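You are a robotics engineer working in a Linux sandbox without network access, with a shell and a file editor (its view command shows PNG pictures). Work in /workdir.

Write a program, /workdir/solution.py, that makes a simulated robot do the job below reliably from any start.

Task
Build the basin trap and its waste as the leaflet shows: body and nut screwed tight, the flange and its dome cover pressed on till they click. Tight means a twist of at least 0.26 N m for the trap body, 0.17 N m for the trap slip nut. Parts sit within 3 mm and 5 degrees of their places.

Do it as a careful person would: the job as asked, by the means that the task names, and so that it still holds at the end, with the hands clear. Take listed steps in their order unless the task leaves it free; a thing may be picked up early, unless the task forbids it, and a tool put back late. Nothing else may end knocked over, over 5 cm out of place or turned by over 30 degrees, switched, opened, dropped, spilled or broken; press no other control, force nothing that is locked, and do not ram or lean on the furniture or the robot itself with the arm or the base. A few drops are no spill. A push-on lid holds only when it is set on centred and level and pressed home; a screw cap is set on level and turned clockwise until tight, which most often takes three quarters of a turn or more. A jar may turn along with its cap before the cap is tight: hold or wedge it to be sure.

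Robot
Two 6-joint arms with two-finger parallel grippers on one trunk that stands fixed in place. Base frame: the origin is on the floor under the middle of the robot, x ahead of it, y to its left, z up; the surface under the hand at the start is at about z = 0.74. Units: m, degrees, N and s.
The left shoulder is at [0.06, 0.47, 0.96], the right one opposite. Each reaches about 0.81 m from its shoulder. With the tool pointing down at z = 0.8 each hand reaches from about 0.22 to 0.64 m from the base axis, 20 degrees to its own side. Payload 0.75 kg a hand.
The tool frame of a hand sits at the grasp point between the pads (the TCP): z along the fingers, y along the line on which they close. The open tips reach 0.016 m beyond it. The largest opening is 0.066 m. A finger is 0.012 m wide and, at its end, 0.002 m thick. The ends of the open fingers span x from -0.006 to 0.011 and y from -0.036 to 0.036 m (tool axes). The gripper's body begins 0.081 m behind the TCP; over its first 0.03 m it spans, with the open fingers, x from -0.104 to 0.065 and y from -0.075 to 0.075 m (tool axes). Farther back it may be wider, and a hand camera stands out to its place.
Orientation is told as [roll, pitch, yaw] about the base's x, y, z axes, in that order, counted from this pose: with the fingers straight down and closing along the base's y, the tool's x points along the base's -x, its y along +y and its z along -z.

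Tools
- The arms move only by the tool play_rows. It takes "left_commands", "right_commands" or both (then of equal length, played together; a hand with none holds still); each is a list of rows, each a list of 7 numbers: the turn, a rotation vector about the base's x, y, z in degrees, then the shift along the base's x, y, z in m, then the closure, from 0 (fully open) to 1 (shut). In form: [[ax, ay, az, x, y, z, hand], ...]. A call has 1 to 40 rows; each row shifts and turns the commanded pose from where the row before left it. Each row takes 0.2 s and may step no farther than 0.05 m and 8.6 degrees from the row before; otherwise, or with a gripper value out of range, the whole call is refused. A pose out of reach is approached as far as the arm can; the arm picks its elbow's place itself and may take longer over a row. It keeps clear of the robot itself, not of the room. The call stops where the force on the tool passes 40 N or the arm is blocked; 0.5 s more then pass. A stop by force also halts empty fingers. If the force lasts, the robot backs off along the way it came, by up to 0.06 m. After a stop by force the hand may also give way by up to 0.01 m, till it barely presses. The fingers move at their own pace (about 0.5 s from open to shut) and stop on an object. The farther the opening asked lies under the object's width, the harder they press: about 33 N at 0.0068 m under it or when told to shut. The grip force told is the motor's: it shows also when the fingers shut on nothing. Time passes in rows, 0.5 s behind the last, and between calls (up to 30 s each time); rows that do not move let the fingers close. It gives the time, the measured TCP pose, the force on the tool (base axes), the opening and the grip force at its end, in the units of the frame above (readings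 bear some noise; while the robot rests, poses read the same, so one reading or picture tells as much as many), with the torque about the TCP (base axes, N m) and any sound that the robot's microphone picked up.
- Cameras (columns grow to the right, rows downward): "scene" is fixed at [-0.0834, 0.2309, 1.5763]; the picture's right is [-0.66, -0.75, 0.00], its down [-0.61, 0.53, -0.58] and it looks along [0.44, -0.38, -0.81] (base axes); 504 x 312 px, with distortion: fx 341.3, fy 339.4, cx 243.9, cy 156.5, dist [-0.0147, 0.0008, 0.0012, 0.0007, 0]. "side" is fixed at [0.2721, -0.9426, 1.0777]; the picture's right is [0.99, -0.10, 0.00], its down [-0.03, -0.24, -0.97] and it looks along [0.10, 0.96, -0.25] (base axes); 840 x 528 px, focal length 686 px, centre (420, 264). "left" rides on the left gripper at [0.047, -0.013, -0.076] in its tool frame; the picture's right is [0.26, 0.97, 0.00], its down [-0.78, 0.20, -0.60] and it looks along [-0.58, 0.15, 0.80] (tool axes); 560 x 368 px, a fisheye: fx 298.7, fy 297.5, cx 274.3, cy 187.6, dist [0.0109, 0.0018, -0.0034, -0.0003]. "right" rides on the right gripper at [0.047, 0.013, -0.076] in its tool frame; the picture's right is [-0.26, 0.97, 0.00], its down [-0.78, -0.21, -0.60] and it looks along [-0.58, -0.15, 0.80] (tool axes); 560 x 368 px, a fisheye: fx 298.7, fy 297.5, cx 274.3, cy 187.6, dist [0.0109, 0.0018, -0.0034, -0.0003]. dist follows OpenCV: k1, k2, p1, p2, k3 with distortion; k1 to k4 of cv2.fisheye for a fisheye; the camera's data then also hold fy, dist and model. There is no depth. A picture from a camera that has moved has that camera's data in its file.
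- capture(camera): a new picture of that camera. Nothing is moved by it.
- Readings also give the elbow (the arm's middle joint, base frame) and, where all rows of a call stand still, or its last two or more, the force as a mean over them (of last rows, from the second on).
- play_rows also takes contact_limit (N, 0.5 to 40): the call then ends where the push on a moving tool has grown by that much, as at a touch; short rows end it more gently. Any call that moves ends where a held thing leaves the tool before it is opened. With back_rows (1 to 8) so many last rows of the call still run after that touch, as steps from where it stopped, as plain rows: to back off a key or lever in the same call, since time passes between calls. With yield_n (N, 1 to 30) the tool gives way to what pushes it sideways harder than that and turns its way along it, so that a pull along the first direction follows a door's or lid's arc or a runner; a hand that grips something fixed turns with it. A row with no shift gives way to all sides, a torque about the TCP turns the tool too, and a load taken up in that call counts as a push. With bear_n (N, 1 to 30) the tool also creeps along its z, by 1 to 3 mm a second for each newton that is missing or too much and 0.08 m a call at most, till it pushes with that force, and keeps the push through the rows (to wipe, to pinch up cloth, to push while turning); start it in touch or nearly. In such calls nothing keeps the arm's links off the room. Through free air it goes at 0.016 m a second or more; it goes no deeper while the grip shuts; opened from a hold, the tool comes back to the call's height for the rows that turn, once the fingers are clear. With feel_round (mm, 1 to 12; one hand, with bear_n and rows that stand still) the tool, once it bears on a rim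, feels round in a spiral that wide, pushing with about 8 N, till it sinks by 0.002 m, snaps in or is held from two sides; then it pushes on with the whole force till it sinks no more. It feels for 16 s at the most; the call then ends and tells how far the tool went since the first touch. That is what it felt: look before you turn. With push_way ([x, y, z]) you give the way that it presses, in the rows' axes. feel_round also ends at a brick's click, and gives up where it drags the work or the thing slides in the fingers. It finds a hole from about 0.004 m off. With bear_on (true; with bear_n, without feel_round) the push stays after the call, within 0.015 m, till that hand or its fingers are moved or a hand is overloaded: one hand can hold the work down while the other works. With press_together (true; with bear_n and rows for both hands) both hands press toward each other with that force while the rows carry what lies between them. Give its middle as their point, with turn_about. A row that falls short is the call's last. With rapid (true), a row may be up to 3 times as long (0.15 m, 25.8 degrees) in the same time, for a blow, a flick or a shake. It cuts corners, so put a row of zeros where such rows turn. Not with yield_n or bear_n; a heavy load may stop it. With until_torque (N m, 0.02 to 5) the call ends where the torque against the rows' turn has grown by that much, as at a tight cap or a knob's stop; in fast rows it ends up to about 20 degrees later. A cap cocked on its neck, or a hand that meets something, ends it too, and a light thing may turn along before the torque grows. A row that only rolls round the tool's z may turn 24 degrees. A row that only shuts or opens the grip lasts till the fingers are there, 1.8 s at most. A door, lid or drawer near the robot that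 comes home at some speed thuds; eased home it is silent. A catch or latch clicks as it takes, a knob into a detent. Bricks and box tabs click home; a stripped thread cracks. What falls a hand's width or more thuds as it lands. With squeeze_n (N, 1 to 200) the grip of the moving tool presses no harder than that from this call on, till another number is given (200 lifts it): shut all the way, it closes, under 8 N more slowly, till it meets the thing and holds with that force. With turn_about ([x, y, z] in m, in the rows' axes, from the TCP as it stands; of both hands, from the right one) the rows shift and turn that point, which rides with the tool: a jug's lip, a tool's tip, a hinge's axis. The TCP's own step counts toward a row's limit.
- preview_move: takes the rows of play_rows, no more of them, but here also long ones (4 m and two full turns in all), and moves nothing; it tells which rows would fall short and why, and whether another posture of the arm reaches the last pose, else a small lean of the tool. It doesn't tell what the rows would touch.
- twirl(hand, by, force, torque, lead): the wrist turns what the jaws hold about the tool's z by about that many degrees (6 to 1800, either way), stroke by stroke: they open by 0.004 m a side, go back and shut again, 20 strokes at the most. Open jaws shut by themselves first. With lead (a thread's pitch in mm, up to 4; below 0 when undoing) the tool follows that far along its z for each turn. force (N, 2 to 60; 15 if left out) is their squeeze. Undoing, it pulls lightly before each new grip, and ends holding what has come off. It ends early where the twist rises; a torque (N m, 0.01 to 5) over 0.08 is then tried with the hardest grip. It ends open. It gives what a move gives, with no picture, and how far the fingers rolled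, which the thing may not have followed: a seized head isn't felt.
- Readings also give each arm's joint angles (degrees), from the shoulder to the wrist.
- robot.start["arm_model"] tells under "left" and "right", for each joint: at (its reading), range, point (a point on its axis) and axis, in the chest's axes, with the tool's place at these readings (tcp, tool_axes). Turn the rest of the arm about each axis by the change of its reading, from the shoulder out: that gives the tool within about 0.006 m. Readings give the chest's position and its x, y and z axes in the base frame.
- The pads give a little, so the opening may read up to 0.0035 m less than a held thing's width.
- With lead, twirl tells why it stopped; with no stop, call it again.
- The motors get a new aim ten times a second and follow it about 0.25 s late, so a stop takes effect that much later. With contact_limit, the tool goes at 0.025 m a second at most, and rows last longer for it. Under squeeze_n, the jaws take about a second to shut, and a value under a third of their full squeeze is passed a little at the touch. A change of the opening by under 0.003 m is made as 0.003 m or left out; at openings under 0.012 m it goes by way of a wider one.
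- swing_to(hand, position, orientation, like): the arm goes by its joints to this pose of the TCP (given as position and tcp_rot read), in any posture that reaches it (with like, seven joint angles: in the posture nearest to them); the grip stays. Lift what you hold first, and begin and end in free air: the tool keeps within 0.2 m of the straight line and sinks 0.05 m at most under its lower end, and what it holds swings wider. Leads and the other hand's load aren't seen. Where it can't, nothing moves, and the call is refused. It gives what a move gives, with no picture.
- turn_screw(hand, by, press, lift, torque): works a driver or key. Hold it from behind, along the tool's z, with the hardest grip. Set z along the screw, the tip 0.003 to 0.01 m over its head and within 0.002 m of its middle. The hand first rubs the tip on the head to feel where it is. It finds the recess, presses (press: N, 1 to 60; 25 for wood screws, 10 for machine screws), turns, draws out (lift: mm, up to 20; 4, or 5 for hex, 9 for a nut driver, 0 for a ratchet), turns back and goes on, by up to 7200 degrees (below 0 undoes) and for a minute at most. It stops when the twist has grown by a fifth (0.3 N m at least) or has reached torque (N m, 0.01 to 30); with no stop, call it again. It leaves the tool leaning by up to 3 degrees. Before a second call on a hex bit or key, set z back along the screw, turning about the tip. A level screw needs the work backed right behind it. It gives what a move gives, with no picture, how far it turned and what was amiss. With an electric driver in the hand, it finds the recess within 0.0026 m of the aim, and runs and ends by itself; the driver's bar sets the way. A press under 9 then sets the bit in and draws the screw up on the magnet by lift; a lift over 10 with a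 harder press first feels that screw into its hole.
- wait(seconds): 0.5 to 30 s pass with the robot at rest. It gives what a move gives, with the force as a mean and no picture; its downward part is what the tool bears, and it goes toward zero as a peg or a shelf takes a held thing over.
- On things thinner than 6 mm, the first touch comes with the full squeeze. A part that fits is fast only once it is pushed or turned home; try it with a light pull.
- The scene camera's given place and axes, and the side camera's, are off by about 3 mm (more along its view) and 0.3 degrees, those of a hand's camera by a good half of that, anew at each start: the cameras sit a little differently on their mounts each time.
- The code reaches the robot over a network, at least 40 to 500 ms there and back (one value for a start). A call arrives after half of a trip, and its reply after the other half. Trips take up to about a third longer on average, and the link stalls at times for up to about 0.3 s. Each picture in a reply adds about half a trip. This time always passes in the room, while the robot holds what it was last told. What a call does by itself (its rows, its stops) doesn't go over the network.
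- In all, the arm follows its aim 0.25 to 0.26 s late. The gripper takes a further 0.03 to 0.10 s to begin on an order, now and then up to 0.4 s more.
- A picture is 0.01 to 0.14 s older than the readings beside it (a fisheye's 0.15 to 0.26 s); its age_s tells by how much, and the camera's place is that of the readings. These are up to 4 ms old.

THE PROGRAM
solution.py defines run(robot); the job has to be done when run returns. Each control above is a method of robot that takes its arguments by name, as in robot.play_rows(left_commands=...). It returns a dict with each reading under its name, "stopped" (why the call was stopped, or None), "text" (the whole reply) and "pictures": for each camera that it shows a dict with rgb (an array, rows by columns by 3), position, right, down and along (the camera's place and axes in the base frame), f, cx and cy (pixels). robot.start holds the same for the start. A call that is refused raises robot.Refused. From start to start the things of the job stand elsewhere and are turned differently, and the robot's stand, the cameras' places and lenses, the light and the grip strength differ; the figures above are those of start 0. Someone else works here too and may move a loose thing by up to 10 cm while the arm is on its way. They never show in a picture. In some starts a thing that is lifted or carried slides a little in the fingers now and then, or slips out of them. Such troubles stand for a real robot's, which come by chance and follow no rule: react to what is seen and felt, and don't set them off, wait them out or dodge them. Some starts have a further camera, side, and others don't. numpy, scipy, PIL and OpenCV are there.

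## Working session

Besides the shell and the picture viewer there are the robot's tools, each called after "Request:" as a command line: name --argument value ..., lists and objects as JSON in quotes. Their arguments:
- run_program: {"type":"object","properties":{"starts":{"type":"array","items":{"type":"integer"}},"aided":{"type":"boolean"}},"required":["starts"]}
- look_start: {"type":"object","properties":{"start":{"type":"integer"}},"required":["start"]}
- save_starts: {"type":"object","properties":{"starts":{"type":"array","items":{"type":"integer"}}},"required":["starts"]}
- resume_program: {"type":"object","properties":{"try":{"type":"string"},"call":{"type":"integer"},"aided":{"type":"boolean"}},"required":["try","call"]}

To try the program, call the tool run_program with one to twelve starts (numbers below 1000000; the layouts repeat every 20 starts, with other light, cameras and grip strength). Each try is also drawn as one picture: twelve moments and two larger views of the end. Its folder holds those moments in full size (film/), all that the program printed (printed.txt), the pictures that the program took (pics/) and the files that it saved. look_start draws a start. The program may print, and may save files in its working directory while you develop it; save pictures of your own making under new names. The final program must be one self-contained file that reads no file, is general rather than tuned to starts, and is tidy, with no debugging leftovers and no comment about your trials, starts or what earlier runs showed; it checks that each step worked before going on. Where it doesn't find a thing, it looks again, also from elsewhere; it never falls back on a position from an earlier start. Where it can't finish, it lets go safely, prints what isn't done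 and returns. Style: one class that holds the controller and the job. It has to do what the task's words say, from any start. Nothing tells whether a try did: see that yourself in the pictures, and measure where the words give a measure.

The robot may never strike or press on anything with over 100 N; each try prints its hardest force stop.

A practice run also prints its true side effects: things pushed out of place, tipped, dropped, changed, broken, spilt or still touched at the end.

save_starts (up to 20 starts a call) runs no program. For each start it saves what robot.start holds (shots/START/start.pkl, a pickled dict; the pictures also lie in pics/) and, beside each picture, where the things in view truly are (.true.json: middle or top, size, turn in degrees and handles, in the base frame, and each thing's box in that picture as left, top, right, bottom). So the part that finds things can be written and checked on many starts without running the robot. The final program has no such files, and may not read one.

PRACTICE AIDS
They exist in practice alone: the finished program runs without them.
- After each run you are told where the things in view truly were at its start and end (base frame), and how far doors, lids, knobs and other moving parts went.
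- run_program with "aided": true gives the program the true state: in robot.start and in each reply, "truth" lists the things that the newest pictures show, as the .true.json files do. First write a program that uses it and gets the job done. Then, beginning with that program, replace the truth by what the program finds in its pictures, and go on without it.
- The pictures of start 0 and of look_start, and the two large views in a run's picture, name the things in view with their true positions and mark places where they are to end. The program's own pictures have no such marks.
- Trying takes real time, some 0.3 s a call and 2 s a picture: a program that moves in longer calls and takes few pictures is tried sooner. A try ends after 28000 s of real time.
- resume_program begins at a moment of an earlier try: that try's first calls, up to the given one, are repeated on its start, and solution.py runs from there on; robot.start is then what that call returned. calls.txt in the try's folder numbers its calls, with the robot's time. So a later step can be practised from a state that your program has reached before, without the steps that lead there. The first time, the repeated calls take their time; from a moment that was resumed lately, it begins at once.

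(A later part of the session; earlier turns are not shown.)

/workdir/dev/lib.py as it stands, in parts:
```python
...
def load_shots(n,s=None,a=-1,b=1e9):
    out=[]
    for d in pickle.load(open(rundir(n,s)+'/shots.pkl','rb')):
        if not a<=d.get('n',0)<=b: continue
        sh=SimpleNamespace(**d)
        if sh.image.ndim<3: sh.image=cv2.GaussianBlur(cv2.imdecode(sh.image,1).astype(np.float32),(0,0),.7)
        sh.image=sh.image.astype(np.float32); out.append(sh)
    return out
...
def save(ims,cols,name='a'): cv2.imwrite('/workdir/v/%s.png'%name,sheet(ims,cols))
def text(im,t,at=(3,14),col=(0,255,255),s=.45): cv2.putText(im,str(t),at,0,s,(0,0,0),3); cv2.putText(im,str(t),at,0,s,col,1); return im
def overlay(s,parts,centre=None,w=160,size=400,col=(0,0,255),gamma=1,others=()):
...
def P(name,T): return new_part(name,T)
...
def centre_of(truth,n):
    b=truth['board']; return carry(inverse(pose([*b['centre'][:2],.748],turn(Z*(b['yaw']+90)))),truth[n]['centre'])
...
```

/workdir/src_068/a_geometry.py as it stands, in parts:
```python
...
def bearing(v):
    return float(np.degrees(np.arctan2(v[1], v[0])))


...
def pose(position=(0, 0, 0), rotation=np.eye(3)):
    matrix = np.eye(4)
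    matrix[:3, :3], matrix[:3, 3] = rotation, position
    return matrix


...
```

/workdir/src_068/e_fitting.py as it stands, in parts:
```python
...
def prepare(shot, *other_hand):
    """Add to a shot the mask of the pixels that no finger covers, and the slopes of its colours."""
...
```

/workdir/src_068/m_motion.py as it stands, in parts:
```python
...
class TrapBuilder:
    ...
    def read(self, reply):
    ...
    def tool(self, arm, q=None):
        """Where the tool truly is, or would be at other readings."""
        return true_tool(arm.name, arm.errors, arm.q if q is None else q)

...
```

```bash
cd /workdir && cat > /tmp/o.py <<'E'
exec(open('/workdir/dev/lib.py').read())
S=load_shots(69,246,280,320); ims=[]
for s in S:
    prepare(s); ps=[P(n,s.drawn[n]) for n in('body','bowl','seal')]
    print(s.n,s.hand,s.tool[:3,3]*1e3,ps[0].pose[:3,3]*1e3,bearing(ps[0].pose[:3,0]),s.truth['body']['yaw']-s.truth['board']['yaw']-90, centre_of(s.truth,'bowl')*1e3)
    ims.append(text(overlay(s,ps,ps[0].pose[:3,3]+Z*.04,300),s.n))
save(ims,4)
E
OMP_NUM_THREADS=1 python /tmp/o.py
```

```text
281 left [-110.84   74.45  137.85] [-111.1    72.66   49.09] -60.03754483745851 -60.0 [-109.59   70.87   25.  ]
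282 right [-243.98   54.89  121.68] [-111.1    72.66   49.09] -60.03754483745851 -60.0 [-109.56   71.87   25.  ]
284 right [-243.99   54.89  121.76] [-112.27   73.56   60.31] -59.8492522768967 -60.0 [-110.56   71.9    37.  ]
302 left [-112.92   75.58  137.49] [-110.56   74.27   47.94] -13.889363548089374 -15.0 [-112.42   75.97   25.  ]
```

View /workdir/v/a.png

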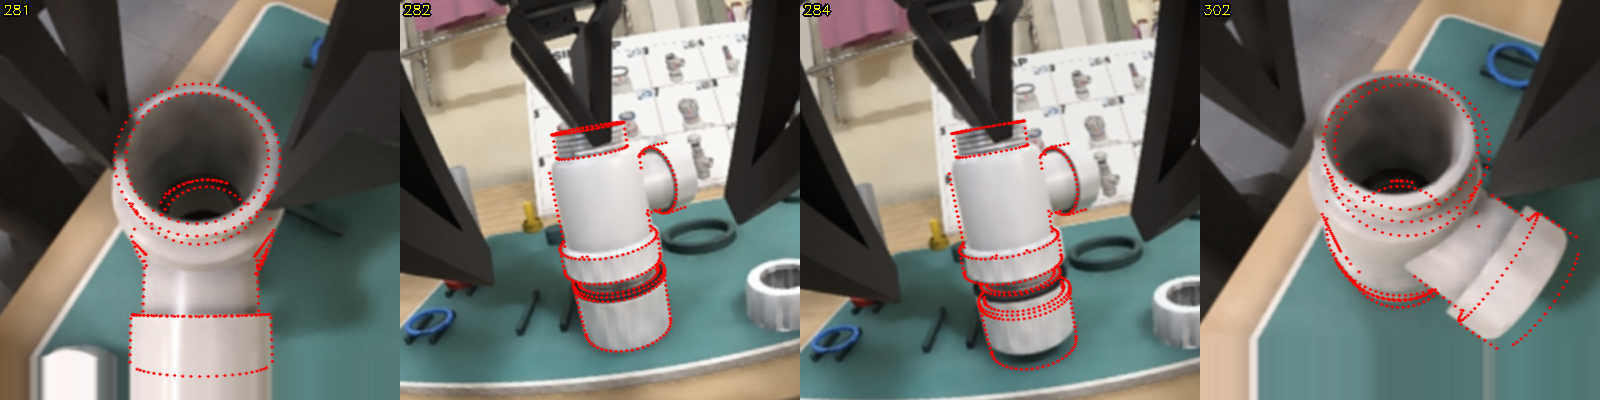

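```bash
cd /workdir && ls && wc -l src/*.py && cat src/q_job.py
```

```text
build.py
dev
exp
pics
runs
shots
solution.py
src
src_036
src_043
src_047
src_048
src_059
src_064
src_068
start0
v
   177 src/a_geometry.py
    73 src/b_pictures.py
    77 src/c_calibration.py
   207 src/d_shapes.py
    99 src/e_fitting.py
   250 src/f_finding.py
    80 src/g_recipes.py
   230 src/m_motion.py
   143 src/n_planning.py
   239 src/o_stock.py
   195 src/p_handling.py
   396 src/q_job.py
     6 src/z_run.py
  2172 total

    # -------------------------------------------------------------- the job

    def in_the_way(self, site):
        """The loose parts that lie too near a site; the seal is gone before the stack grows."""
        return [part for part in self.parts_but(*self.stack) if part.name not in ("bowl", "stack") and
                distance_to(site + np.outer([0.005, 0.04], Z), [part]).min() < (0.04 if part.name == "seal" else 0.075)]

    def choose_site(self):
        """The spot of the board where one hand can work upright, the other can help, and little is in the way."""
        bowl = self.parts["bowl"]
        spots = self.board_spots(0.04)
        if bowl.pose[2, 2] > 0.999 and beyond_board(bowl.pose[:3, 3]) < -0.035:
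            spots = np.vstack([spots, bowl.pose[:3, 3] * [1, 1, 0]])
        spots = spots[(distance_to(spots + Z * 0.003, self.fixtures) > 0.04) & (self.off_platform(spots) > 0.05)]
        near, far = np.sort(self.reaches(spots), 0)
        costs = 1500 * np.maximum(near - 0.52, 0) + 1000 * np.maximum(far - 0.56, 0) + 30 * far
        costs += 6 * (np.linalg.norm(spots - bowl.pose[:3, 3], axis=1) > 0.002)
        costs += [7 * len(self.in_the_way(spot)) for spot in spots]
        return spots[costs.argmin()]

    def clear_site(self):
        for _ in range(8):
            if not any(self.restage(part) for part in self.in_the_way(self.site)):
                break
        if self.in_the_way(self.site):
            raise Setback("the site could not be cleared")

    def stand_on_site(self, part):
        self.clear_site()
        if np.linalg.norm(part.pose[:3, 3] - self.site) > 0.004:
            places = [(0, place) for place in all_round(self.site)]
            self.set_down(self.fetch(part, places, 0.02), places)
        if part.pose[2, 2] < 0.999:
            raise Setback("the %s does not stand level" % part.name)

    def place_bowl(self, bowl):
        self.site = self.choose_site()
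        self.stand_on_site(bowl)
        self.stack = [bowl]

    def rescue_stack(self, shots, worth):
        """If the stack shows better fallen or astray than by that worth, put it back like a loose part.
        A fall can shake the pipe out a little, so its step is then done again."""
        stack, found = self.stack, self.find_strayed_stack(shots, max(worth + 0.02, 0.08))
        if found is None:
            return
        try:
            whole, self.stack = found
            self.find_loose_parts(shots)
            self.parts, self.stack = {part.name: part for part in [whole, *self.parts_but(*self.stack)]}, []
            self.stand_on_site(whole)
            del self.parts[whole.name]
        finally:
            move_along(stack, pose(self.site))
            self.stack = stack
            self.parts.update({part.name: part for part in stack})
        if "pipe" in self.done and "flange" not in self.done:
            self.step = "pipe"
            self.done.remove(self.step)
            self.offered.add(self.step)
        raise Setback("the stack had to be stood on its site again")

    def sight(self, arm):
        """See with both hands how the held part lies against the one that it goes onto."""
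        part, base = arm.held, self.parts[RECIPES[self.step].onto]
        shots = [self.look(arm), self.look(self.other(arm))]
        self.check_hold(arm, shots[0])
        self.square_up()
        if self.find_stack(shots) < 0.03:
            raise Setback("the stack is not where it was")
        lean = {"pipe": 2 * ("nut" not in self.done), "basket": 1}.get(base.name, 0)
        freedom = play_of(base, [1, 1, 0.3], [lean, lean, 0], centre=base.pose[:3, 3])
        others = self.parts_but(part, base)
        seek(base, shots, [part, *others], freedom, 12)
        if part.name in WALL:
            seek(part, shots, [base, *others], self.hold_freedom(arm, 1), 12)
        polish([(part, self.hold_freedom(arm, 0.5)), (base, freedom)], shots, others, MM)
        arm.hold = inverse(shots[0].tool) @ part.pose

    def has_caught(self, arm):
        """Raise the body a little and see whether the bowl comes along; if so, stand it down again."""
        low, whole, worths = self.tool(arm), joined(self.stack), []
        self.go(arm, shifted(low, Z * 0.011), free=False)
        shot, standing = self.look(self.other(arm)), whole.pose
        for whole.pose in (standing, shifted(standing, (self.tool(arm) - low)[:3, 3])):
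            worths.append(seek(whole, [shot], [arm.held], play_of(whole, [4, 4, 1], [2, 2, 0]), 16))
        if worths[0] > worths[1]:
            return False
        self.lower(arm, low, 9)
        move_along(self.stack, pose(arm.held.pose[:3, 3] * [1, 1, 0]))
        return True

    def mount(self, part):
        """Fetch a part and lower it into or over the stack; return the arm, which still holds it."""
        how, wound = part.how, part.name == "body"
        hover = max(how.meets, self.stack_top())
        rise = hover + 0.014 - how.freed
        arm = self.fetch(part, [(0, place) for place in all_round(self.on_axis(how.freed))], rise, wound)
        self.offered.add(part.name)
        self.bring(arm, [(0, place) for place in all_round(self.on_axis(how.freed))], rise, wound)
        self.watch(arm, hover)
        self.sight(arm)
        for miss in [0 * Z, 0 * Z, *circle(6) * 0.6 * MM, *circle(6) * 1.2 * MM]:
            self.settle(arm, self.tool_for(arm, self.on_axis(hover + 0.005)), MM, 2)
            self.sight(arm)
            self.settle(arm, self.tool_for(arm, self.on_axis(how.meets + 0.004) + miss), 1.2 * MM, 3)
            self.dip(arm, carry(arm.hold, Z * (hover - how.meets)), self.on_axis(hover) + miss,
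                     min(how.meets - how.freed, 0.004))
            self.lower(arm, self.tool_for(arm, self.on_axis(how.freed) + miss), 9)
            self.sight(arm)
            height = part.pose[2, 3]
            aside = np.linalg.norm(part.pose[:3, 3] - self.on_axis(height))
            leeway = 7 if height < how.meets - 0.004 else 1.2 if part.name == "seal" else 2
            hooked = part.name != "washer" or highest_foot(part) < how.meets - 0.3 * MM
            entered = height < max(how.freed + 0.002, how.meets - 0.006) and aside < leeway * MM
            if entered and hooked or part.name == "body" and self.has_caught(arm):
                return arm
        raise Setback("the %s would not go on" % part.name)

    def push_home(self, part, across=None):
        """Push a part down the stack with both fingertips, till it clicks or gives no more; return the arm."""
        how, gap = part.how, PUSH_GAP[part.name]
        self.park_both()

        def touching(axes):
            return np.array([PAD_MIDDLE + 0.006 * np.clip(-axes[2, 0] / 0.15, -1, 1) * (gap > 0), 0, TIP])

        def tips_at(height, axes):
            return pose(self.on_axis(height) - axes @ touching(axes), axes)

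        top = self.stack_top()
        start = top + 0.005
        tools = [(0.5 * abs(slant) + (0 if across is None else 30 * abs(slanted(around, 0)[:, 1] @ across)),
                  tips_at(start, slanted(around, slant)))
                 for around in range(0, 360, 15) for slant in (-20, -10, 0, 10, 20)]
        push = min(filter(None, (self.easiest(arm, tools, gap, but=self.stack) for arm in self.arms)),
                   key=lambda option: option.cost, default=None)
        if push is None:
            raise Setback("no hand can press on the %s" % part.name)
        arm, axes = push.arm, push.tool[:3, :3]
        self.travel(arm, push.near[1])
        self.find_stack([self.look(arm)])
        self.set_grip(arm, gap)
        self.settle(arm, tips_at(start, axes), 1.2 * MM, 3)
        self.dip(arm, touching(axes), self.on_axis(top), 0.002)
        most, past = (36, 0.005) if part.name in CLICKING else (30 if part.name == "seal" else 15, 0.5 * MM)
        self.lower(arm, tips_at(how.seat + part.height - past, axes), most, lambda: part.name in self.clicked)
        self.ease(arm)
        self.draw_back(arm, start - carry(self.tool(arm), touching(axes))[2] + 0.02)
        self.set_grip(arm, FULL_GAP)
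        return arm

    def seat(self, part, arm):
        """Push a part that is on the stack till it is home, or has clicked if it is to,
        turning the hand from one push to the next."""
        across = None
        for leeway in (1.8, 1.8, 4, 4.5, 4.5):
            if part.name in self.clicked or (self.inspect(arm, part) < leeway * MM and part.name not in CLICKING):
                return
            arm = self.push_home(part, across)
            across = self.tool(arm)[:3, 1]
        raise Setback("the %s would not %s" % (part.name, "click" if part.name in CLICKING else "go home"))

    def take_hold(self, part):
        """Grip a threaded part from straight above, with the wrist wound back; return the arm."""
        gap, foot = part.how.width + 0.012, self.stack[0].pose[:3, 3]
        arm = min(self.arms, key=lambda arm: np.linalg.norm(foot - self.shoulder(arm)))
        self.park(self.other(arm))

        def grip_at(axes):
            return pose(self.stack[0].pose[:3, 3] * [1, 1, 0] + Z * part.pose[2, 3], axes) @ grasp(part, 0)

        take = self.easiest(arm, [(0, shifted(grip_at(turn(Z * yaw)), Z * 0.005)) for yaw in range(0, 360, 10)],
                            gap, wound=True)
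        if take is None:
            raise Setback("no hand can turn the %s" % part.name)
        self.set_grip(arm, gap)
        self.travel(arm, take.near[0])
        shot = self.look(arm)
        self.find_stack([shot], 2)
        freedom = play_of(part, [0.5, 0.5, 2], [1, 1, 0])
        seek(part, [shot], self.parts_but(part), freedom, 12)
        polish([(part, freedom)], [shot], self.parts_but(part))
        self.settle(arm, grip_at(take.tool[:3, :3] @ FINGERS_DOWN), 0.6 * MM, 4)
        self.close_on(arm, part)
        return arm

    def follow_thread(self, part, turned_by):
        """Note that a part has been screwed on by an angle."""
        foot = self.stack[0].pose[:3, 3]
        part.pose = turned(part.pose, turn(-Z * turned_by), foot)
        part.pose[2, 3] = max(part.pose[2, 3] - PITCH * turned_by / 360, foot[2] + part.how.seat)

    def stroke(self, arm, part):
        """Turn a gripped part clockwise as far as the wrist goes. While the thread runs freely,
        pressing down keeps the bowl from turning along."""
        axis, start, done = self.stack[0].pose[:3, 3], self.tool(arm), 0
        start = turned(start, turn_onto(start[:3, 2], -Z), carry(start, Z * TIP))
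        while wrist_room(arm) > 10:
            step, sunk, path = min(45, wrist_room(arm)), self.tool(arm)[2, 3] - start[2, 3], [arm.q]
            for angle_on in np.linspace(0, step, int(step / 8) + 2)[1:]:
                goal = turned(start, turn(-Z * (done + angle_on)), axis)
                path.append(self.joints(arm, shifted(goal, Z * (sunk - PITCH * angle_on / 360)), path[-1]))
                if path[-1] is None:
                    raise Setback("the hand cannot follow the %s round" % part.name)
            self.steer(arm, path[1:], False, -Z * 18)
            self.follow_thread(part, step)
            done += step

    def lift_stack(self, arm, height):
        """Raise the stack, which a hand grips by a threaded part, to that height over the board."""
        self.lifter, before = arm, self.tool(arm)
        self.go(arm, shifted(before, Z * (height - self.stack[0].pose[2, 3])), free=False)
        move_along(self.stack, shifted(self.stack[0].pose, (self.tool(arm) - before)[:3, 3]))

    def stand_stack(self):
        """Lower the lifted stack till the board bears it."""
        arm, self.lifter, place = self.lifter, None, self.stack[0].pose
        standing = shifted(self.tool(arm), -Z * place[2, 3])
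        move_along(self.stack, pose(carry(standing, Z * 0.01) * [1, 1, 0], place[:3, :3]))
        self.settle(arm, shifted(standing, Z * 0.01), MM, 3)
        self.lower(arm, shifted(standing, -Z * 3 * MM), 9)

    def brace(self, arm):
        """Lift the stack till the other hand has room to hold the bowl from the side, and hold it."""
        helper, bowl = self.other(arm), self.stack[0]

        def grip_at(held):
            return shifted(pose(bowl.pose[:3, 3]) @ held, -Z * 0.009)

        for height in (0.055, 0.08, 0.11):
            self.lift_stack(arm, height)
            take = self.easiest(helper, [(0, grip_at(grasp(bowl, around, slant))) for around in range(0, 360, 10)
                                         for slant in (-90, -80, -70)], FULL_GAP)
            if take and (height > 0.1 or take.crowding < 8 and self.route(helper, take.near[1])):
                break
        else:
            raise Setback("no hand can hold the bowl")
        held = inverse(grip_at(np.eye(4))) @ take.tool
        self.set_grip(helper, FULL_GAP)
        self.travel(helper, take.near[1])
        if self.find_stack([self.look(helper)], 4) < 0.02:
            raise Setback("the lifted stack is not where it should be")
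        self.settle(helper, backed(grip_at(held), 0.025), MM, 2)
        if self.settle(helper, grip_at(held), 0.7 * MM, 4) > 2.5 * MM:
            raise Setback("the fingers would not go round the bowl")
        self.close_on(helper, bowl)

    def twist(self, arm, readings):
        """The twist (N m) with which a hand turns clockwise, as the mean of some readings."""
        twists = [self.reply[arm.name + "_torque"][2]]
        while len(twists) < readings:
            self.play(arm, [arm.aim])
            twists.append(self.reply[arm.name + "_torque"][2])
        return np.mean(twists)

    def wind(self, arm, part):
        """Turn a gripped part by the wrist alone, in steps that shrink as the twist grows, since the
        thread may end hard; tell whether it came tight. The wrist's own friction adds to the readings."""
        twist, enough = 0, TIGHT[part.name] + 0.15
        while wrist_room(arm) > 3:
            step = np.clip((enough - twist) / 0.15 + 0.4, 0.7, 2)
            self.play(arm, [arm.aim + np.eye(6)[5] * MIRROR[arm.name] * step])
            self.follow_thread(part, step)
            twist = self.twist(arm, 1)
            if twist > enough:
                self.tightness[part.name] = self.twist(arm, 4)
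                if self.tightness[part.name] > enough - 0.02:
                    return True
        return False

    def tighten(self, arm, part):
        """Turn a gripped part while the other hand holds the bowl; tell whether it came tight."""
        self.brace(arm)
        tight = self.wind(arm, part)
        self.ease(arm)
        self.let_go(self.other(arm), FULL_GAP, 0.05)
        self.park(self.other(arm))
        self.stand_stack()
        return tight

    def screw(self, part, arm=None):
        """Screw a part down till it is tight, beginning with the arm that holds it, if one does."""
        for grips_made in range(9):
            arm = arm or self.take_hold(part)
            self.park(self.other(arm))
            arm.held, tight = None, False
            if part.pose[2, 3] - part.how.seat > (2 if grips_made < 6 else 4) * MM:
                self.stroke(arm, part)
            else:
                tight = self.tighten(arm, part)
            self.let_go(arm, part.how.width + 0.012, 0.04 if tight else 0.006)
            if tight:
                shots = [self.look(arm), *self.watch(arm, part.pose[2, 3] + part.height)]
                self.search_stack(shots, 2, 0.008)
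                if self.height_over_seat(part, shots) > 3 * MM:
                    raise Setback("the %s is stiff, but not home" % part.name)
                return
            arm = None
        raise Setback("the %s would not come tight" % part.name)

    def build_in(self, name):
        """Do one step of the leaflet, from however far it has got."""
        if name not in self.parts:
            raise Setback("the %s is not to be seen" % name)
        part, arm = self.parts[name], self.arms[1]
        if name == "bowl":
            return self.place_bowl(part)
        self.site = self.stack[0].pose[:3, 3] * [1, 1, 0]
        if part is not self.stack[-1]:
            arm = self.mount(part)
            self.stack.append(part)
            if name == "body":
                return self.screw(part, arm)
            self.let_go(arm, opening_for(part))
            self.set_grip(arm, FULL_GAP)
        if name in TIGHT:
            self.inspect(arm, part)
            self.screw(part)
        else:
            self.seat(part, arm)
        return None

    def put_back(self, arm):
        """Take a held part back to where it was picked up."""
        self.steer(arm, self.way_up(arm, arm.q, 0.02) or [arm.q])
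        self.travel(arm, arm.over_source)
        self.settle(arm, shifted(arm.source, Z * 0.012), MM, 2)
        self.offered.discard(arm.held.name)
        self.lower(arm, arm.source, 3)

    def free_hand(self, arm):
        """Put down what a hand holds, or let it go where it is already on the stack; then draw back."""
        part = arm.held
        if arm is self.lifter:
            self.stand_stack()
        elif part and arm.gap < 0.25 * part.how.width:
            del self.parts[part.name]
        elif part and distance_to(part.pose[None, :3, 3], self.stack)[0] > (1 if part.name == "body" else -4) * MM:
            self.put_back(arm)
        arm.held = None
        if np.abs(arm.q - HOME).max() > 3:
            self.ease(arm)
            self.set_grip(arm, min(arm.gap + 0.009, FULL_GAP))
            self.draw_back(arm, 0.04)
        self.set_grip(arm, FULL_GAP)
        self.park(arm)

    def free_hands(self):
        """Empty both hands and send them home, first the one that only looks on."""
        def lateness(arm):
            return bool(arm.held) or arm is self.lifter, -self.clearance(arm, arm.q)

        for arm in sorted(self.arms, key=lateness):
            self.free_hand(arm)

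    def work(self):
        """Find the things and do the steps that are left."""
        if self.leaflet is None:
            shots = self.survey()
            self.leaflet = find_leaflet(shots)
            self.take_stock(shots)
        else:
            self.free_hands()
            self.take_stock()
        self.carry_on()

    def carry_on(self):
        for self.step in RECIPES:
            if self.step not in self.done:
                self.build_in(self.step)
                self.done.append(self.step)
                self.offered.discard(self.step)
                self.square_up()
        self.park_both()

    def build(self):
        """Do the job, starting afresh from a look round after each setback, refused call or failed fit."""
        while self.setbacks[self.step] < 8:
            try:
                return self.work()
            except Exception as setback:
                print("Setback:", setback)
                self.setbacks[self.step] += 1
        with suppress(Exception):
            self.free_hands()
        return None

    def report(self):
        """Print which steps are done, with the twists that the wrist read and the clicks that were heard."""
        notes = {name: " (clicked)" for name in self.clicked}
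        notes.update({name: " (%.2f N m)" % twist for name, twist in self.tightness.items()})
        print("Done:", ", ".join(name + notes.get(name, "") for name in self.done))
        if len(self.done) < len(RECIPES):
            print("Not done:", ", ".join(name for name in RECIPES if name not in self.done))
```

```bash
cd /workdir && cat src/o_stock.py && cat dev/lib.py
```

```text
    # -------------------------------------------------------------- keeping track of the parts

    def view(self, arm, *wish):
        """Go to a viewpoint and look; a list of that one shot, or of none if there is no such place."""
        q = self.viewpoint(arm, *wish)
        if q is None:
            return []
        self.travel(arm, q)
        return [self.look(arm)]

    def look_round(self, spots):
        """Shots of some spots by both hands, from above the height of anything that lies about,
        and clear of wherever the present step's part may sit on the stack."""
        shots, self.unknown_height, fixtures = [], 0.115, self.fixtures
        if self.step in self.offered:
            how = RECIPES[self.step]
            self.fixtures = fixtures + [new_part(self.step, pose(self.on_axis(at))) for at in (how.seat, how.meets)]
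        try:
            for arm in self.arms:
                for point, swing in spots(MIRROR[arm.name]):
                    swing += self.chance.uniform(-25, 25)
                    shots += self.view(arm, point, 0.27, 10, bearing(point - self.shoulder(arm)) + swing)
                self.park(arm)
        finally:
            self.unknown_height, self.fixtures = 0.0, fixtures
        return shots

    def take_stock(self, shots=()):
        """Find every part anew. Where one is in doubt, look at its likeliest places again.
        A bare bowl counts as loose, since it may have been moved off its site."""
        shots = [*shots, *self.look_round(
            lambda side: [(np.array([x, side * y, 0]), side * swing) for x, y, swing in OVERVIEW])]
        if self.stack:
            self.stack = [part for part in self.stack if part.name in self.done]
            self.parts = {part.name: part for part in self.stack}
            self.square_up()
            worth = self.search_stack(shots, 5, 0.02)
            if worth < 0.12 and len(self.stack) > 1:
                self.rescue_stack(shots, worth)
            if worth < 0.05:
                raise Setback("the stack is not to be seen")
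        doubts = self.find_loose_parts(shots)
        if doubts:
            shots += self.look_round(lambda side: [(point, swing) for point in doubts for swing in (-45, 45)
                                                   if side * point[1] < 0.1])
            self.find_loose_parts(shots)
        if self.step in self.offered:
            self.find_offered_part()
        if len(self.stack) == 1:
            self.stack, self.done, self.offered = [], [], set()

    def find_offered_part(self):
        """Unless the present step's part plainly lies loose, look for it on the stack from near."""
        loose, seat = self.parts.get(self.step), RECIPES[self.step].seat
        if loose and loose.worth > 0.2 and self.step not in self.clicked:
            return
        part = self.parts[self.step] = new_part(self.step, pose(self.on_axis(seat + 0.01)))
        target, shots = self.on_axis(seat + part.height), []
        for arm in self.arms:
            shots += self.view(arm, target, 0.18, 40, bearing(target - self.shoulder(arm)))
            self.park(arm)
        self.find_stack(shots)
        if self.step == "body":
            find_spout(part, shots, self.parts_but(part))
        if self.step in self.clicked:
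            self.stack.append(part)
        elif not self.find_on_stack(part, shots, 0.15 if loose and loose.worth > 0.15 else 0):
            del self.parts[self.step]
            self.parts.update({self.step: loose} if loose else {})

    def find_loose_parts(self, shots):
        """Look for each part that is not built in, first where it last was and then everywhere;
        return the places that are in doubt."""
        hull, vacant = hull_of(shots, self.leaflet)
        self.parts, doubts = {part.name: part for part in self.stack}, []
        for everywhere, name in product((False, True), sorted(SEARCH_ORDER, key=lambda name: name in self.offered)):
            if name in self.parts:
                continue
            part, found, filled = new_part(name), self.parts_but(), hull[..., HUES.get(name, GREY)]
            last = [self.known[name]] if name in self.known and name not in self.offered else []
            guesses = [known.pose for known in last]
            if everywhere:
                free = vacant & (distance_to(FIELD[:, :, 3].reshape(-1, 3), found).reshape(vacant.shape) > 0.008)
                guesses += (guess_by_spot if name in COMPACT else guess_by_shape)(part, filled, free)
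            part.worth = find_part(part, guesses, shots, filled, found, self.leaflet)
            if name == "pipe":
                self.tell_ends(part, self.known.get(name))
            if part.worth > 0.15 and (everywhere or np.linalg.norm(middle_of(part) - middle_of(*last)) < 4 * MM):
                self.parts[name] = self.known[name] = part
            elif everywhere:
                doubts += map(middle_of, last + [part] * bool(part.worth))
                self.parts.update({name: part} if part.worth > 0.1 else {})
        return doubts

    def tell_ends(self, pipe, last):
        """The pipe's ends look alike, but the flange clicks only onto its top. If it lay before, it points as it
        did. If it has toppled, its foot is nearer to where it last was, or to a ledge that it can have tipped off."""
        def doubt(place):
            foot = place[:3, 3] * [1, 1, 0]
            ledge = 0.02 + min(abs(beyond_board(foot)), distance_to(foot[None], self.fixtures)[0])
            if last:
                ledge = min(ledge, np.linalg.norm((place - last.pose)[:2, 3])) - 0.2 * place[:3, 2] @ last.pose[:3, 2]
            return ledge - place[2, 2]

        pipe.pose = min(pipe.pose, pipe.pose @ pose(Z * pipe.height, turn(X * 180)), key=doubt)

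    def refit(self, part, shots, shift):
        """Fit a loose part anew within some millimetres of its known place; tell whether it is there.
        Seen from its end, a lying part hardly shows how it is turned, so what is known of that counts."""
        others, known = self.parts_but(part), part.pose
        seek(part, shots, others, sliding(part, shift, 8), 22)
        trials = [(come_to_rest(part, shots, others), part.pose)]
        if abs(known[2, 2]) < 0.9:
            part.pose = known
            seek(part, shots, others, play_of(part, [shift, shift, 2], [0, 0, 0]), 22)
            polish([(part, tumbling(part, 2, 1))], shots, others)
            trials.append((agreement(part, shots, others) + 0.07, part.pose))
        part.pose = max(trials, key=lambda trial: trial[0])[1]
        return is_seen(part, shots, others)

    def hold_freedom(self, arm, scale):
        """How a held part may lie in the fingers: a pinched ring droops, any part pivots on the pads."""
        part, tool = arm.held, self.tool(arm)
        pivot = carry(tool, [PAD_MIDDLE, 0, TIP - part.how.depth])
        turns = [6 * scale if part.name in WALL else 1.5, 4 * scale, 3 * (part.name == "body")]
        return play_of(part, [2 * scale, 1, 2 * scale], turns, tool[:3, :3], pivot)

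    def check_hold(self, arm, shot):
        """See how the held part lies in the fingers now."""
        part, trials = arm.held, []
        if not grips(arm, part):
            raise Setback("the %s is not in the hand as it should be" % part.name)
        for scale in (1, 2.5, 6):
            part.pose = shot.tool @ arm.hold
            seek(part, [shot], [], self.hold_freedom(arm, scale), int(10 + 8 * scale))
            seek(part, [shot], [], self.hold_freedom(arm, 0.7), 10)
            polish([(part, self.hold_freedom(arm, 0.7))], [shot], [])
            trials.append((agreement(part, [shot], []) - 0.012 * scale, part.pose))
        part.pose = max(trials, key=lambda trial: trial[0])[1]
        arm.hold = inverse(shot.tool) @ part.pose

    def find_stack(self, shots, shift=3):
        """Fit the stack as one within some millimetres of its known place, as the first shot has it.
        The other shots are made to agree with that."""
        whole, others = joined(self.stack), self.parts_but(*self.stack)
        twist = 6 * ("body" in [part.name for part in self.stack])
        for share in (1, 0.3):
            seek(whole, shots, others, play_of(whole, [shift * share] * 2 + [0], [0, 0, twist * share]), 8 + 2 * shift)
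        polish([(whole, play_of(whole, [2, 2, 0], [0, 0, twist / 3]))], shots, others, MM)
        move_along(self.stack, whole.pose)
        return agreement(whole, shots, others)

    def search_stack(self, shots, steps, pitch):
        """Find the stack and its spout within so many steps of its known place; return the fit's worth."""
        whole, trials = joined(self.stack), []
        start, body = whole.pose, self.parts.get("body")
        for x, y in product(np.arange(-steps, steps + 1) * pitch, repeat=2):
            whole.pose = shifted(start, [x, y, 0])
            near = shots if len(shots) < 4 else nearest_shots(shots, whole.pose[:3, 3], 4)
            score = seek(whole, near, [], play_of(whole, [0.55 * pitch / MM] * 2 + [0], [0, 0, 0]), 18)
            trials.append((score + 0.02 * (x == y == 0), whole.pose, near))
        _, whole.pose, near = max(trials, key=lambda trial: trial[0])
        move_along(self.stack, whole.pose)
        if any(part is body for part in self.stack):
            find_spout(body, near, self.parts_but(body))
        return self.find_stack(near)

    def find_strayed_stack(self, shots, least):
        """Look everywhere and in every stance for the stack, with or without the part that was being screwed on.
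        If it lies or is far from its site and fits at least so well, return it as a whole and as its parts."""
        hull, vacant = hull_of(shots, self.leaflet)
        screwing = self.step in TIGHT and self.step in self.offered
        for names in [[*self.done, self.step]] * screwing + [self.done]:
            parts, grey = [new_part(name, pose(Z * RECIPES[name].seat)) for name in names], hull[..., GREY]
            whole = new_part("stack" if "body" in names else "bowl", shape=joined(parts).pieces)
            find_part(whole, guess_by_shape(whole, grey, vacant), shots, grey, [], self.leaflet)
            propped = [shifted(turned(whole.pose, turn(way * 4), middle_of(whole)), Z * rise)
                       for way in (0 * Z, *circle(4)) for rise in (-0.005, 0, 0.005)]
            find_part(whole, propped, shots, grey, [], self.leaflet)
            move_along(parts, whole.pose)
            near = nearest_shots(shots, middle_of(whole))
            if agreement(whole, near, []) > least and all(is_seen(part, near, parts) for part in parts[:3:2]):
                strayed = whole.pose[2, 2] < 0.999 or np.linalg.norm(whole.pose[:3, 3] - self.site) > 0.05
                return (whole, parts) if strayed else None
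        return None

    def square_up(self):
        """Think of the built parts as being home, on the bowl's axis."""
        foot = self.stack[0].pose[:3, 3] * [1, 1, 0]
        for part in self.stack:
            if part.name in self.done:
                part.pose = pose(foot + Z * part.how.seat, turn(Z * bearing(part.pose[:3, 0])))

    def on_axis(self, height):
        """The point at that height on the axis of the part that the present step's part goes onto."""
        base = self.parts[RECIPES[self.step].onto].pose
        return carry(base, Z * (height - base[2, 3]) / base[2, 2])

    def stack_top(self):
        return max(part.pose[2, 3] + part.height for part in self.stack)

    def find_on_stack(self, part, shots, least=0.0):
        """Look along the stack for a part that fits at least so well; tell whether it is there. It then counts
        to the stack, but for a washer that hangs askew from the pipe's rim: a push might throw that off."""
        self.stack = [other for other in self.stack if other is not part]
        how, trials, others = part.how, [], self.parts_but(part)
        level = [pose(self.on_axis(height), turn(Z * bearing(part.pose[:3, 0])))
                 for height in np.arange(how.seat, max(how.meets, how.freed) + 4 * MM, 3 * MM)]
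        askew = [pose(self.on_axis(how.meets - 0.004), turn(spoke * tip))
                 for spoke in circle(16) for tip in (15, 25, 35)]
        for part.pose in level + askew * (part.name == "washer"):
            seek(part, shots, others, play_of(part, [1.5, 1.5, 2], [4, 4, 15 * (part.name == "body")]), 12)
            polish([(part, tumbling(part, 1, 3))], shots, others)
            trials.append((agreement(part, shots, others), part.pose))
        for worth, part.pose in sorted(trials, key=lambda trial: -trial[0])[:4]:
            if worth > least and is_seen(part, shots, others):
                hangs = angle(part.pose[:3, 2], Z) > 18 and highest_foot(part) > how.meets
                self.stack += [part] * int(not hangs)
                return True
        return False

    def watch(self, arm, height):
        """Have the other hand look at the stack at that height, across this hand's own view."""
        watcher, target = self.other(arm), self.stack[0].pose[:3, 3] + Z * height
        return self.view(watcher, target, 0.16, 50, bearing(self.tool(arm)[:3, 1]), True)

    def height_over_seat(self, part, shots):
        """How far a part on the stack is from home, its lean counted in."""
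        if not self.find_on_stack(part, shots) or part is not self.stack[-1]:
            raise Setback("the %s does not sit on the stack" % part.name)
        return (highest_foot(part) + part.pose[2, 3]) / 2 - part.how.seat

    def inspect(self, arm, part):
        """See with both hands where a part has got to on the stack; return how far it is from home."""
        shots = [self.look(arm), *self.watch(arm, part.how.seat + part.height)]
        self.stack = [other for other in self.stack if other is not part]
        self.find_stack(shots)
        return self.height_over_seat(part, shots)
"""exec-able: loads src + helpers for offline work"""
import glob,sys,pickle,time
exec(''.join(open(f).read() for f in sorted(glob.glob('/workdir/src/*.py'))))
sys.path.insert(0,'/workdir/dev'); from cam0 import sheet
np.set_printoptions(precision=2,suppress=True,linewidth=220)
def rundir(n,s=None): return sorted(glob.glob('/workdir/runs/%03d_start%s'%(n,'*' if s is None else s)))[0]
def load_shots(n,s=None,a=-1,b=1e9):
    out=[]
    for d in pickle.load(open(rundir(n,s)+'/shots.pkl','rb')):
        if not a<=d.get('n',0)<=b: continue
        sh=SimpleNamespace(**d)
        if sh.image.ndim<3: sh.image=cv2.GaussianBlur(cv2.imdecode(sh.image,1).astype(np.float32),(0,0),.7)
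        sh.image=sh.image.astype(np.float32); out.append(sh)
    return out
def bgr(shot): return np.ascontiguousarray(np.clip(shot.image[...,::-1],0,255).astype(np.uint8))
def save(ims,cols,name='a'): cv2.imwrite('/workdir/v/%s.png'%name,sheet(ims,cols))
def text(im,t,at=(3,14),col=(0,255,255),s=.45): cv2.putText(im,str(t),at,0,s,(0,0,0),3); cv2.putText(im,str(t),at,0,s,col,1); return im
def overlay(s,parts,centre=None,w=160,size=400,col=(0,0,255),gamma=1,others=()):
    c=project(s,centre if centre is not None else carry(parts[0].pose,Z*SHAPES[parts[0].name][0].tubes[:,3].max()/2)); k=size/w
    im=cv2.resize(cv2.getRectSubPix(bgr(s),(w,w),tuple(map(float,np.clip(c,-500,1000)))),(size,size),interpolation=cv2.INTER_CUBIC); eye=s.camera[:3,3]
    im=(255*(im/255.)**gamma).astype(np.uint8)
    for p in parts:
        pts,_=edges_of(p,eye,4*np.linalg.norm(eye-p.pose[:3,3])/300); pts=pts[~hidden(pts,eye,[*parts,*others])]
        for u in (project(s,pts)-c)*k+(size-1)/2:
            if abs(u).max()<2000: cv2.circle(im,(int(u[0]*8),int(u[1]*8)),7,col if p.name!='washer' else (255,255,0),-1,cv2.LINE_AA,3)
    return im[::-1,::-1].copy()
def P(name,T): return new_part(name,T)
def truth_pose(truth,n):
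    b=truth['board']; B=inverse(pose([*b['centre'][:2],.748],turn(Z*(b['yaw']+90)))); t=truth[n]
    c=carry(B,t['centre']); R=turn(Z*(t['yaw']-b['yaw']-90))
    return pose(c-R@[0.013*(n=='body'),0,t['size'][2]/2],R)
def survey_of(l): return load_shots(28+(l>=10),20+l)
def state_of(l): return pickle.load(open(rundir(28+(l>=10),20+l)+'/ck_cal.pkl','rb'))
def centre_of(truth,n):
    b=truth['board']; return carry(inverse(pose([*b['centre'][:2],.748],turn(Z*(b['yaw']+90)))),truth[n]['centre'])
def builder_of(path):
    n,state,truth=pickle.load(open(path,'rb')); b=TrapBuilder.__new__(TrapBuilder); vars(b).update(offered=None, lifter=None, tightness={}); vars(b).update(state); b.setbacks = Counter(); b.offered = b.offered if isinstance(b.offered, set) else {b.offered} - {None, *b.done}; vars(b).setdefault('known',dict(b.parts)); b.truth=truth; [vars(p).setdefault('how',RECIPES.get(p.name)) for p in b.parts.values()]; [vars(a).setdefault('rows',0) for a in b.arms]; return b
```

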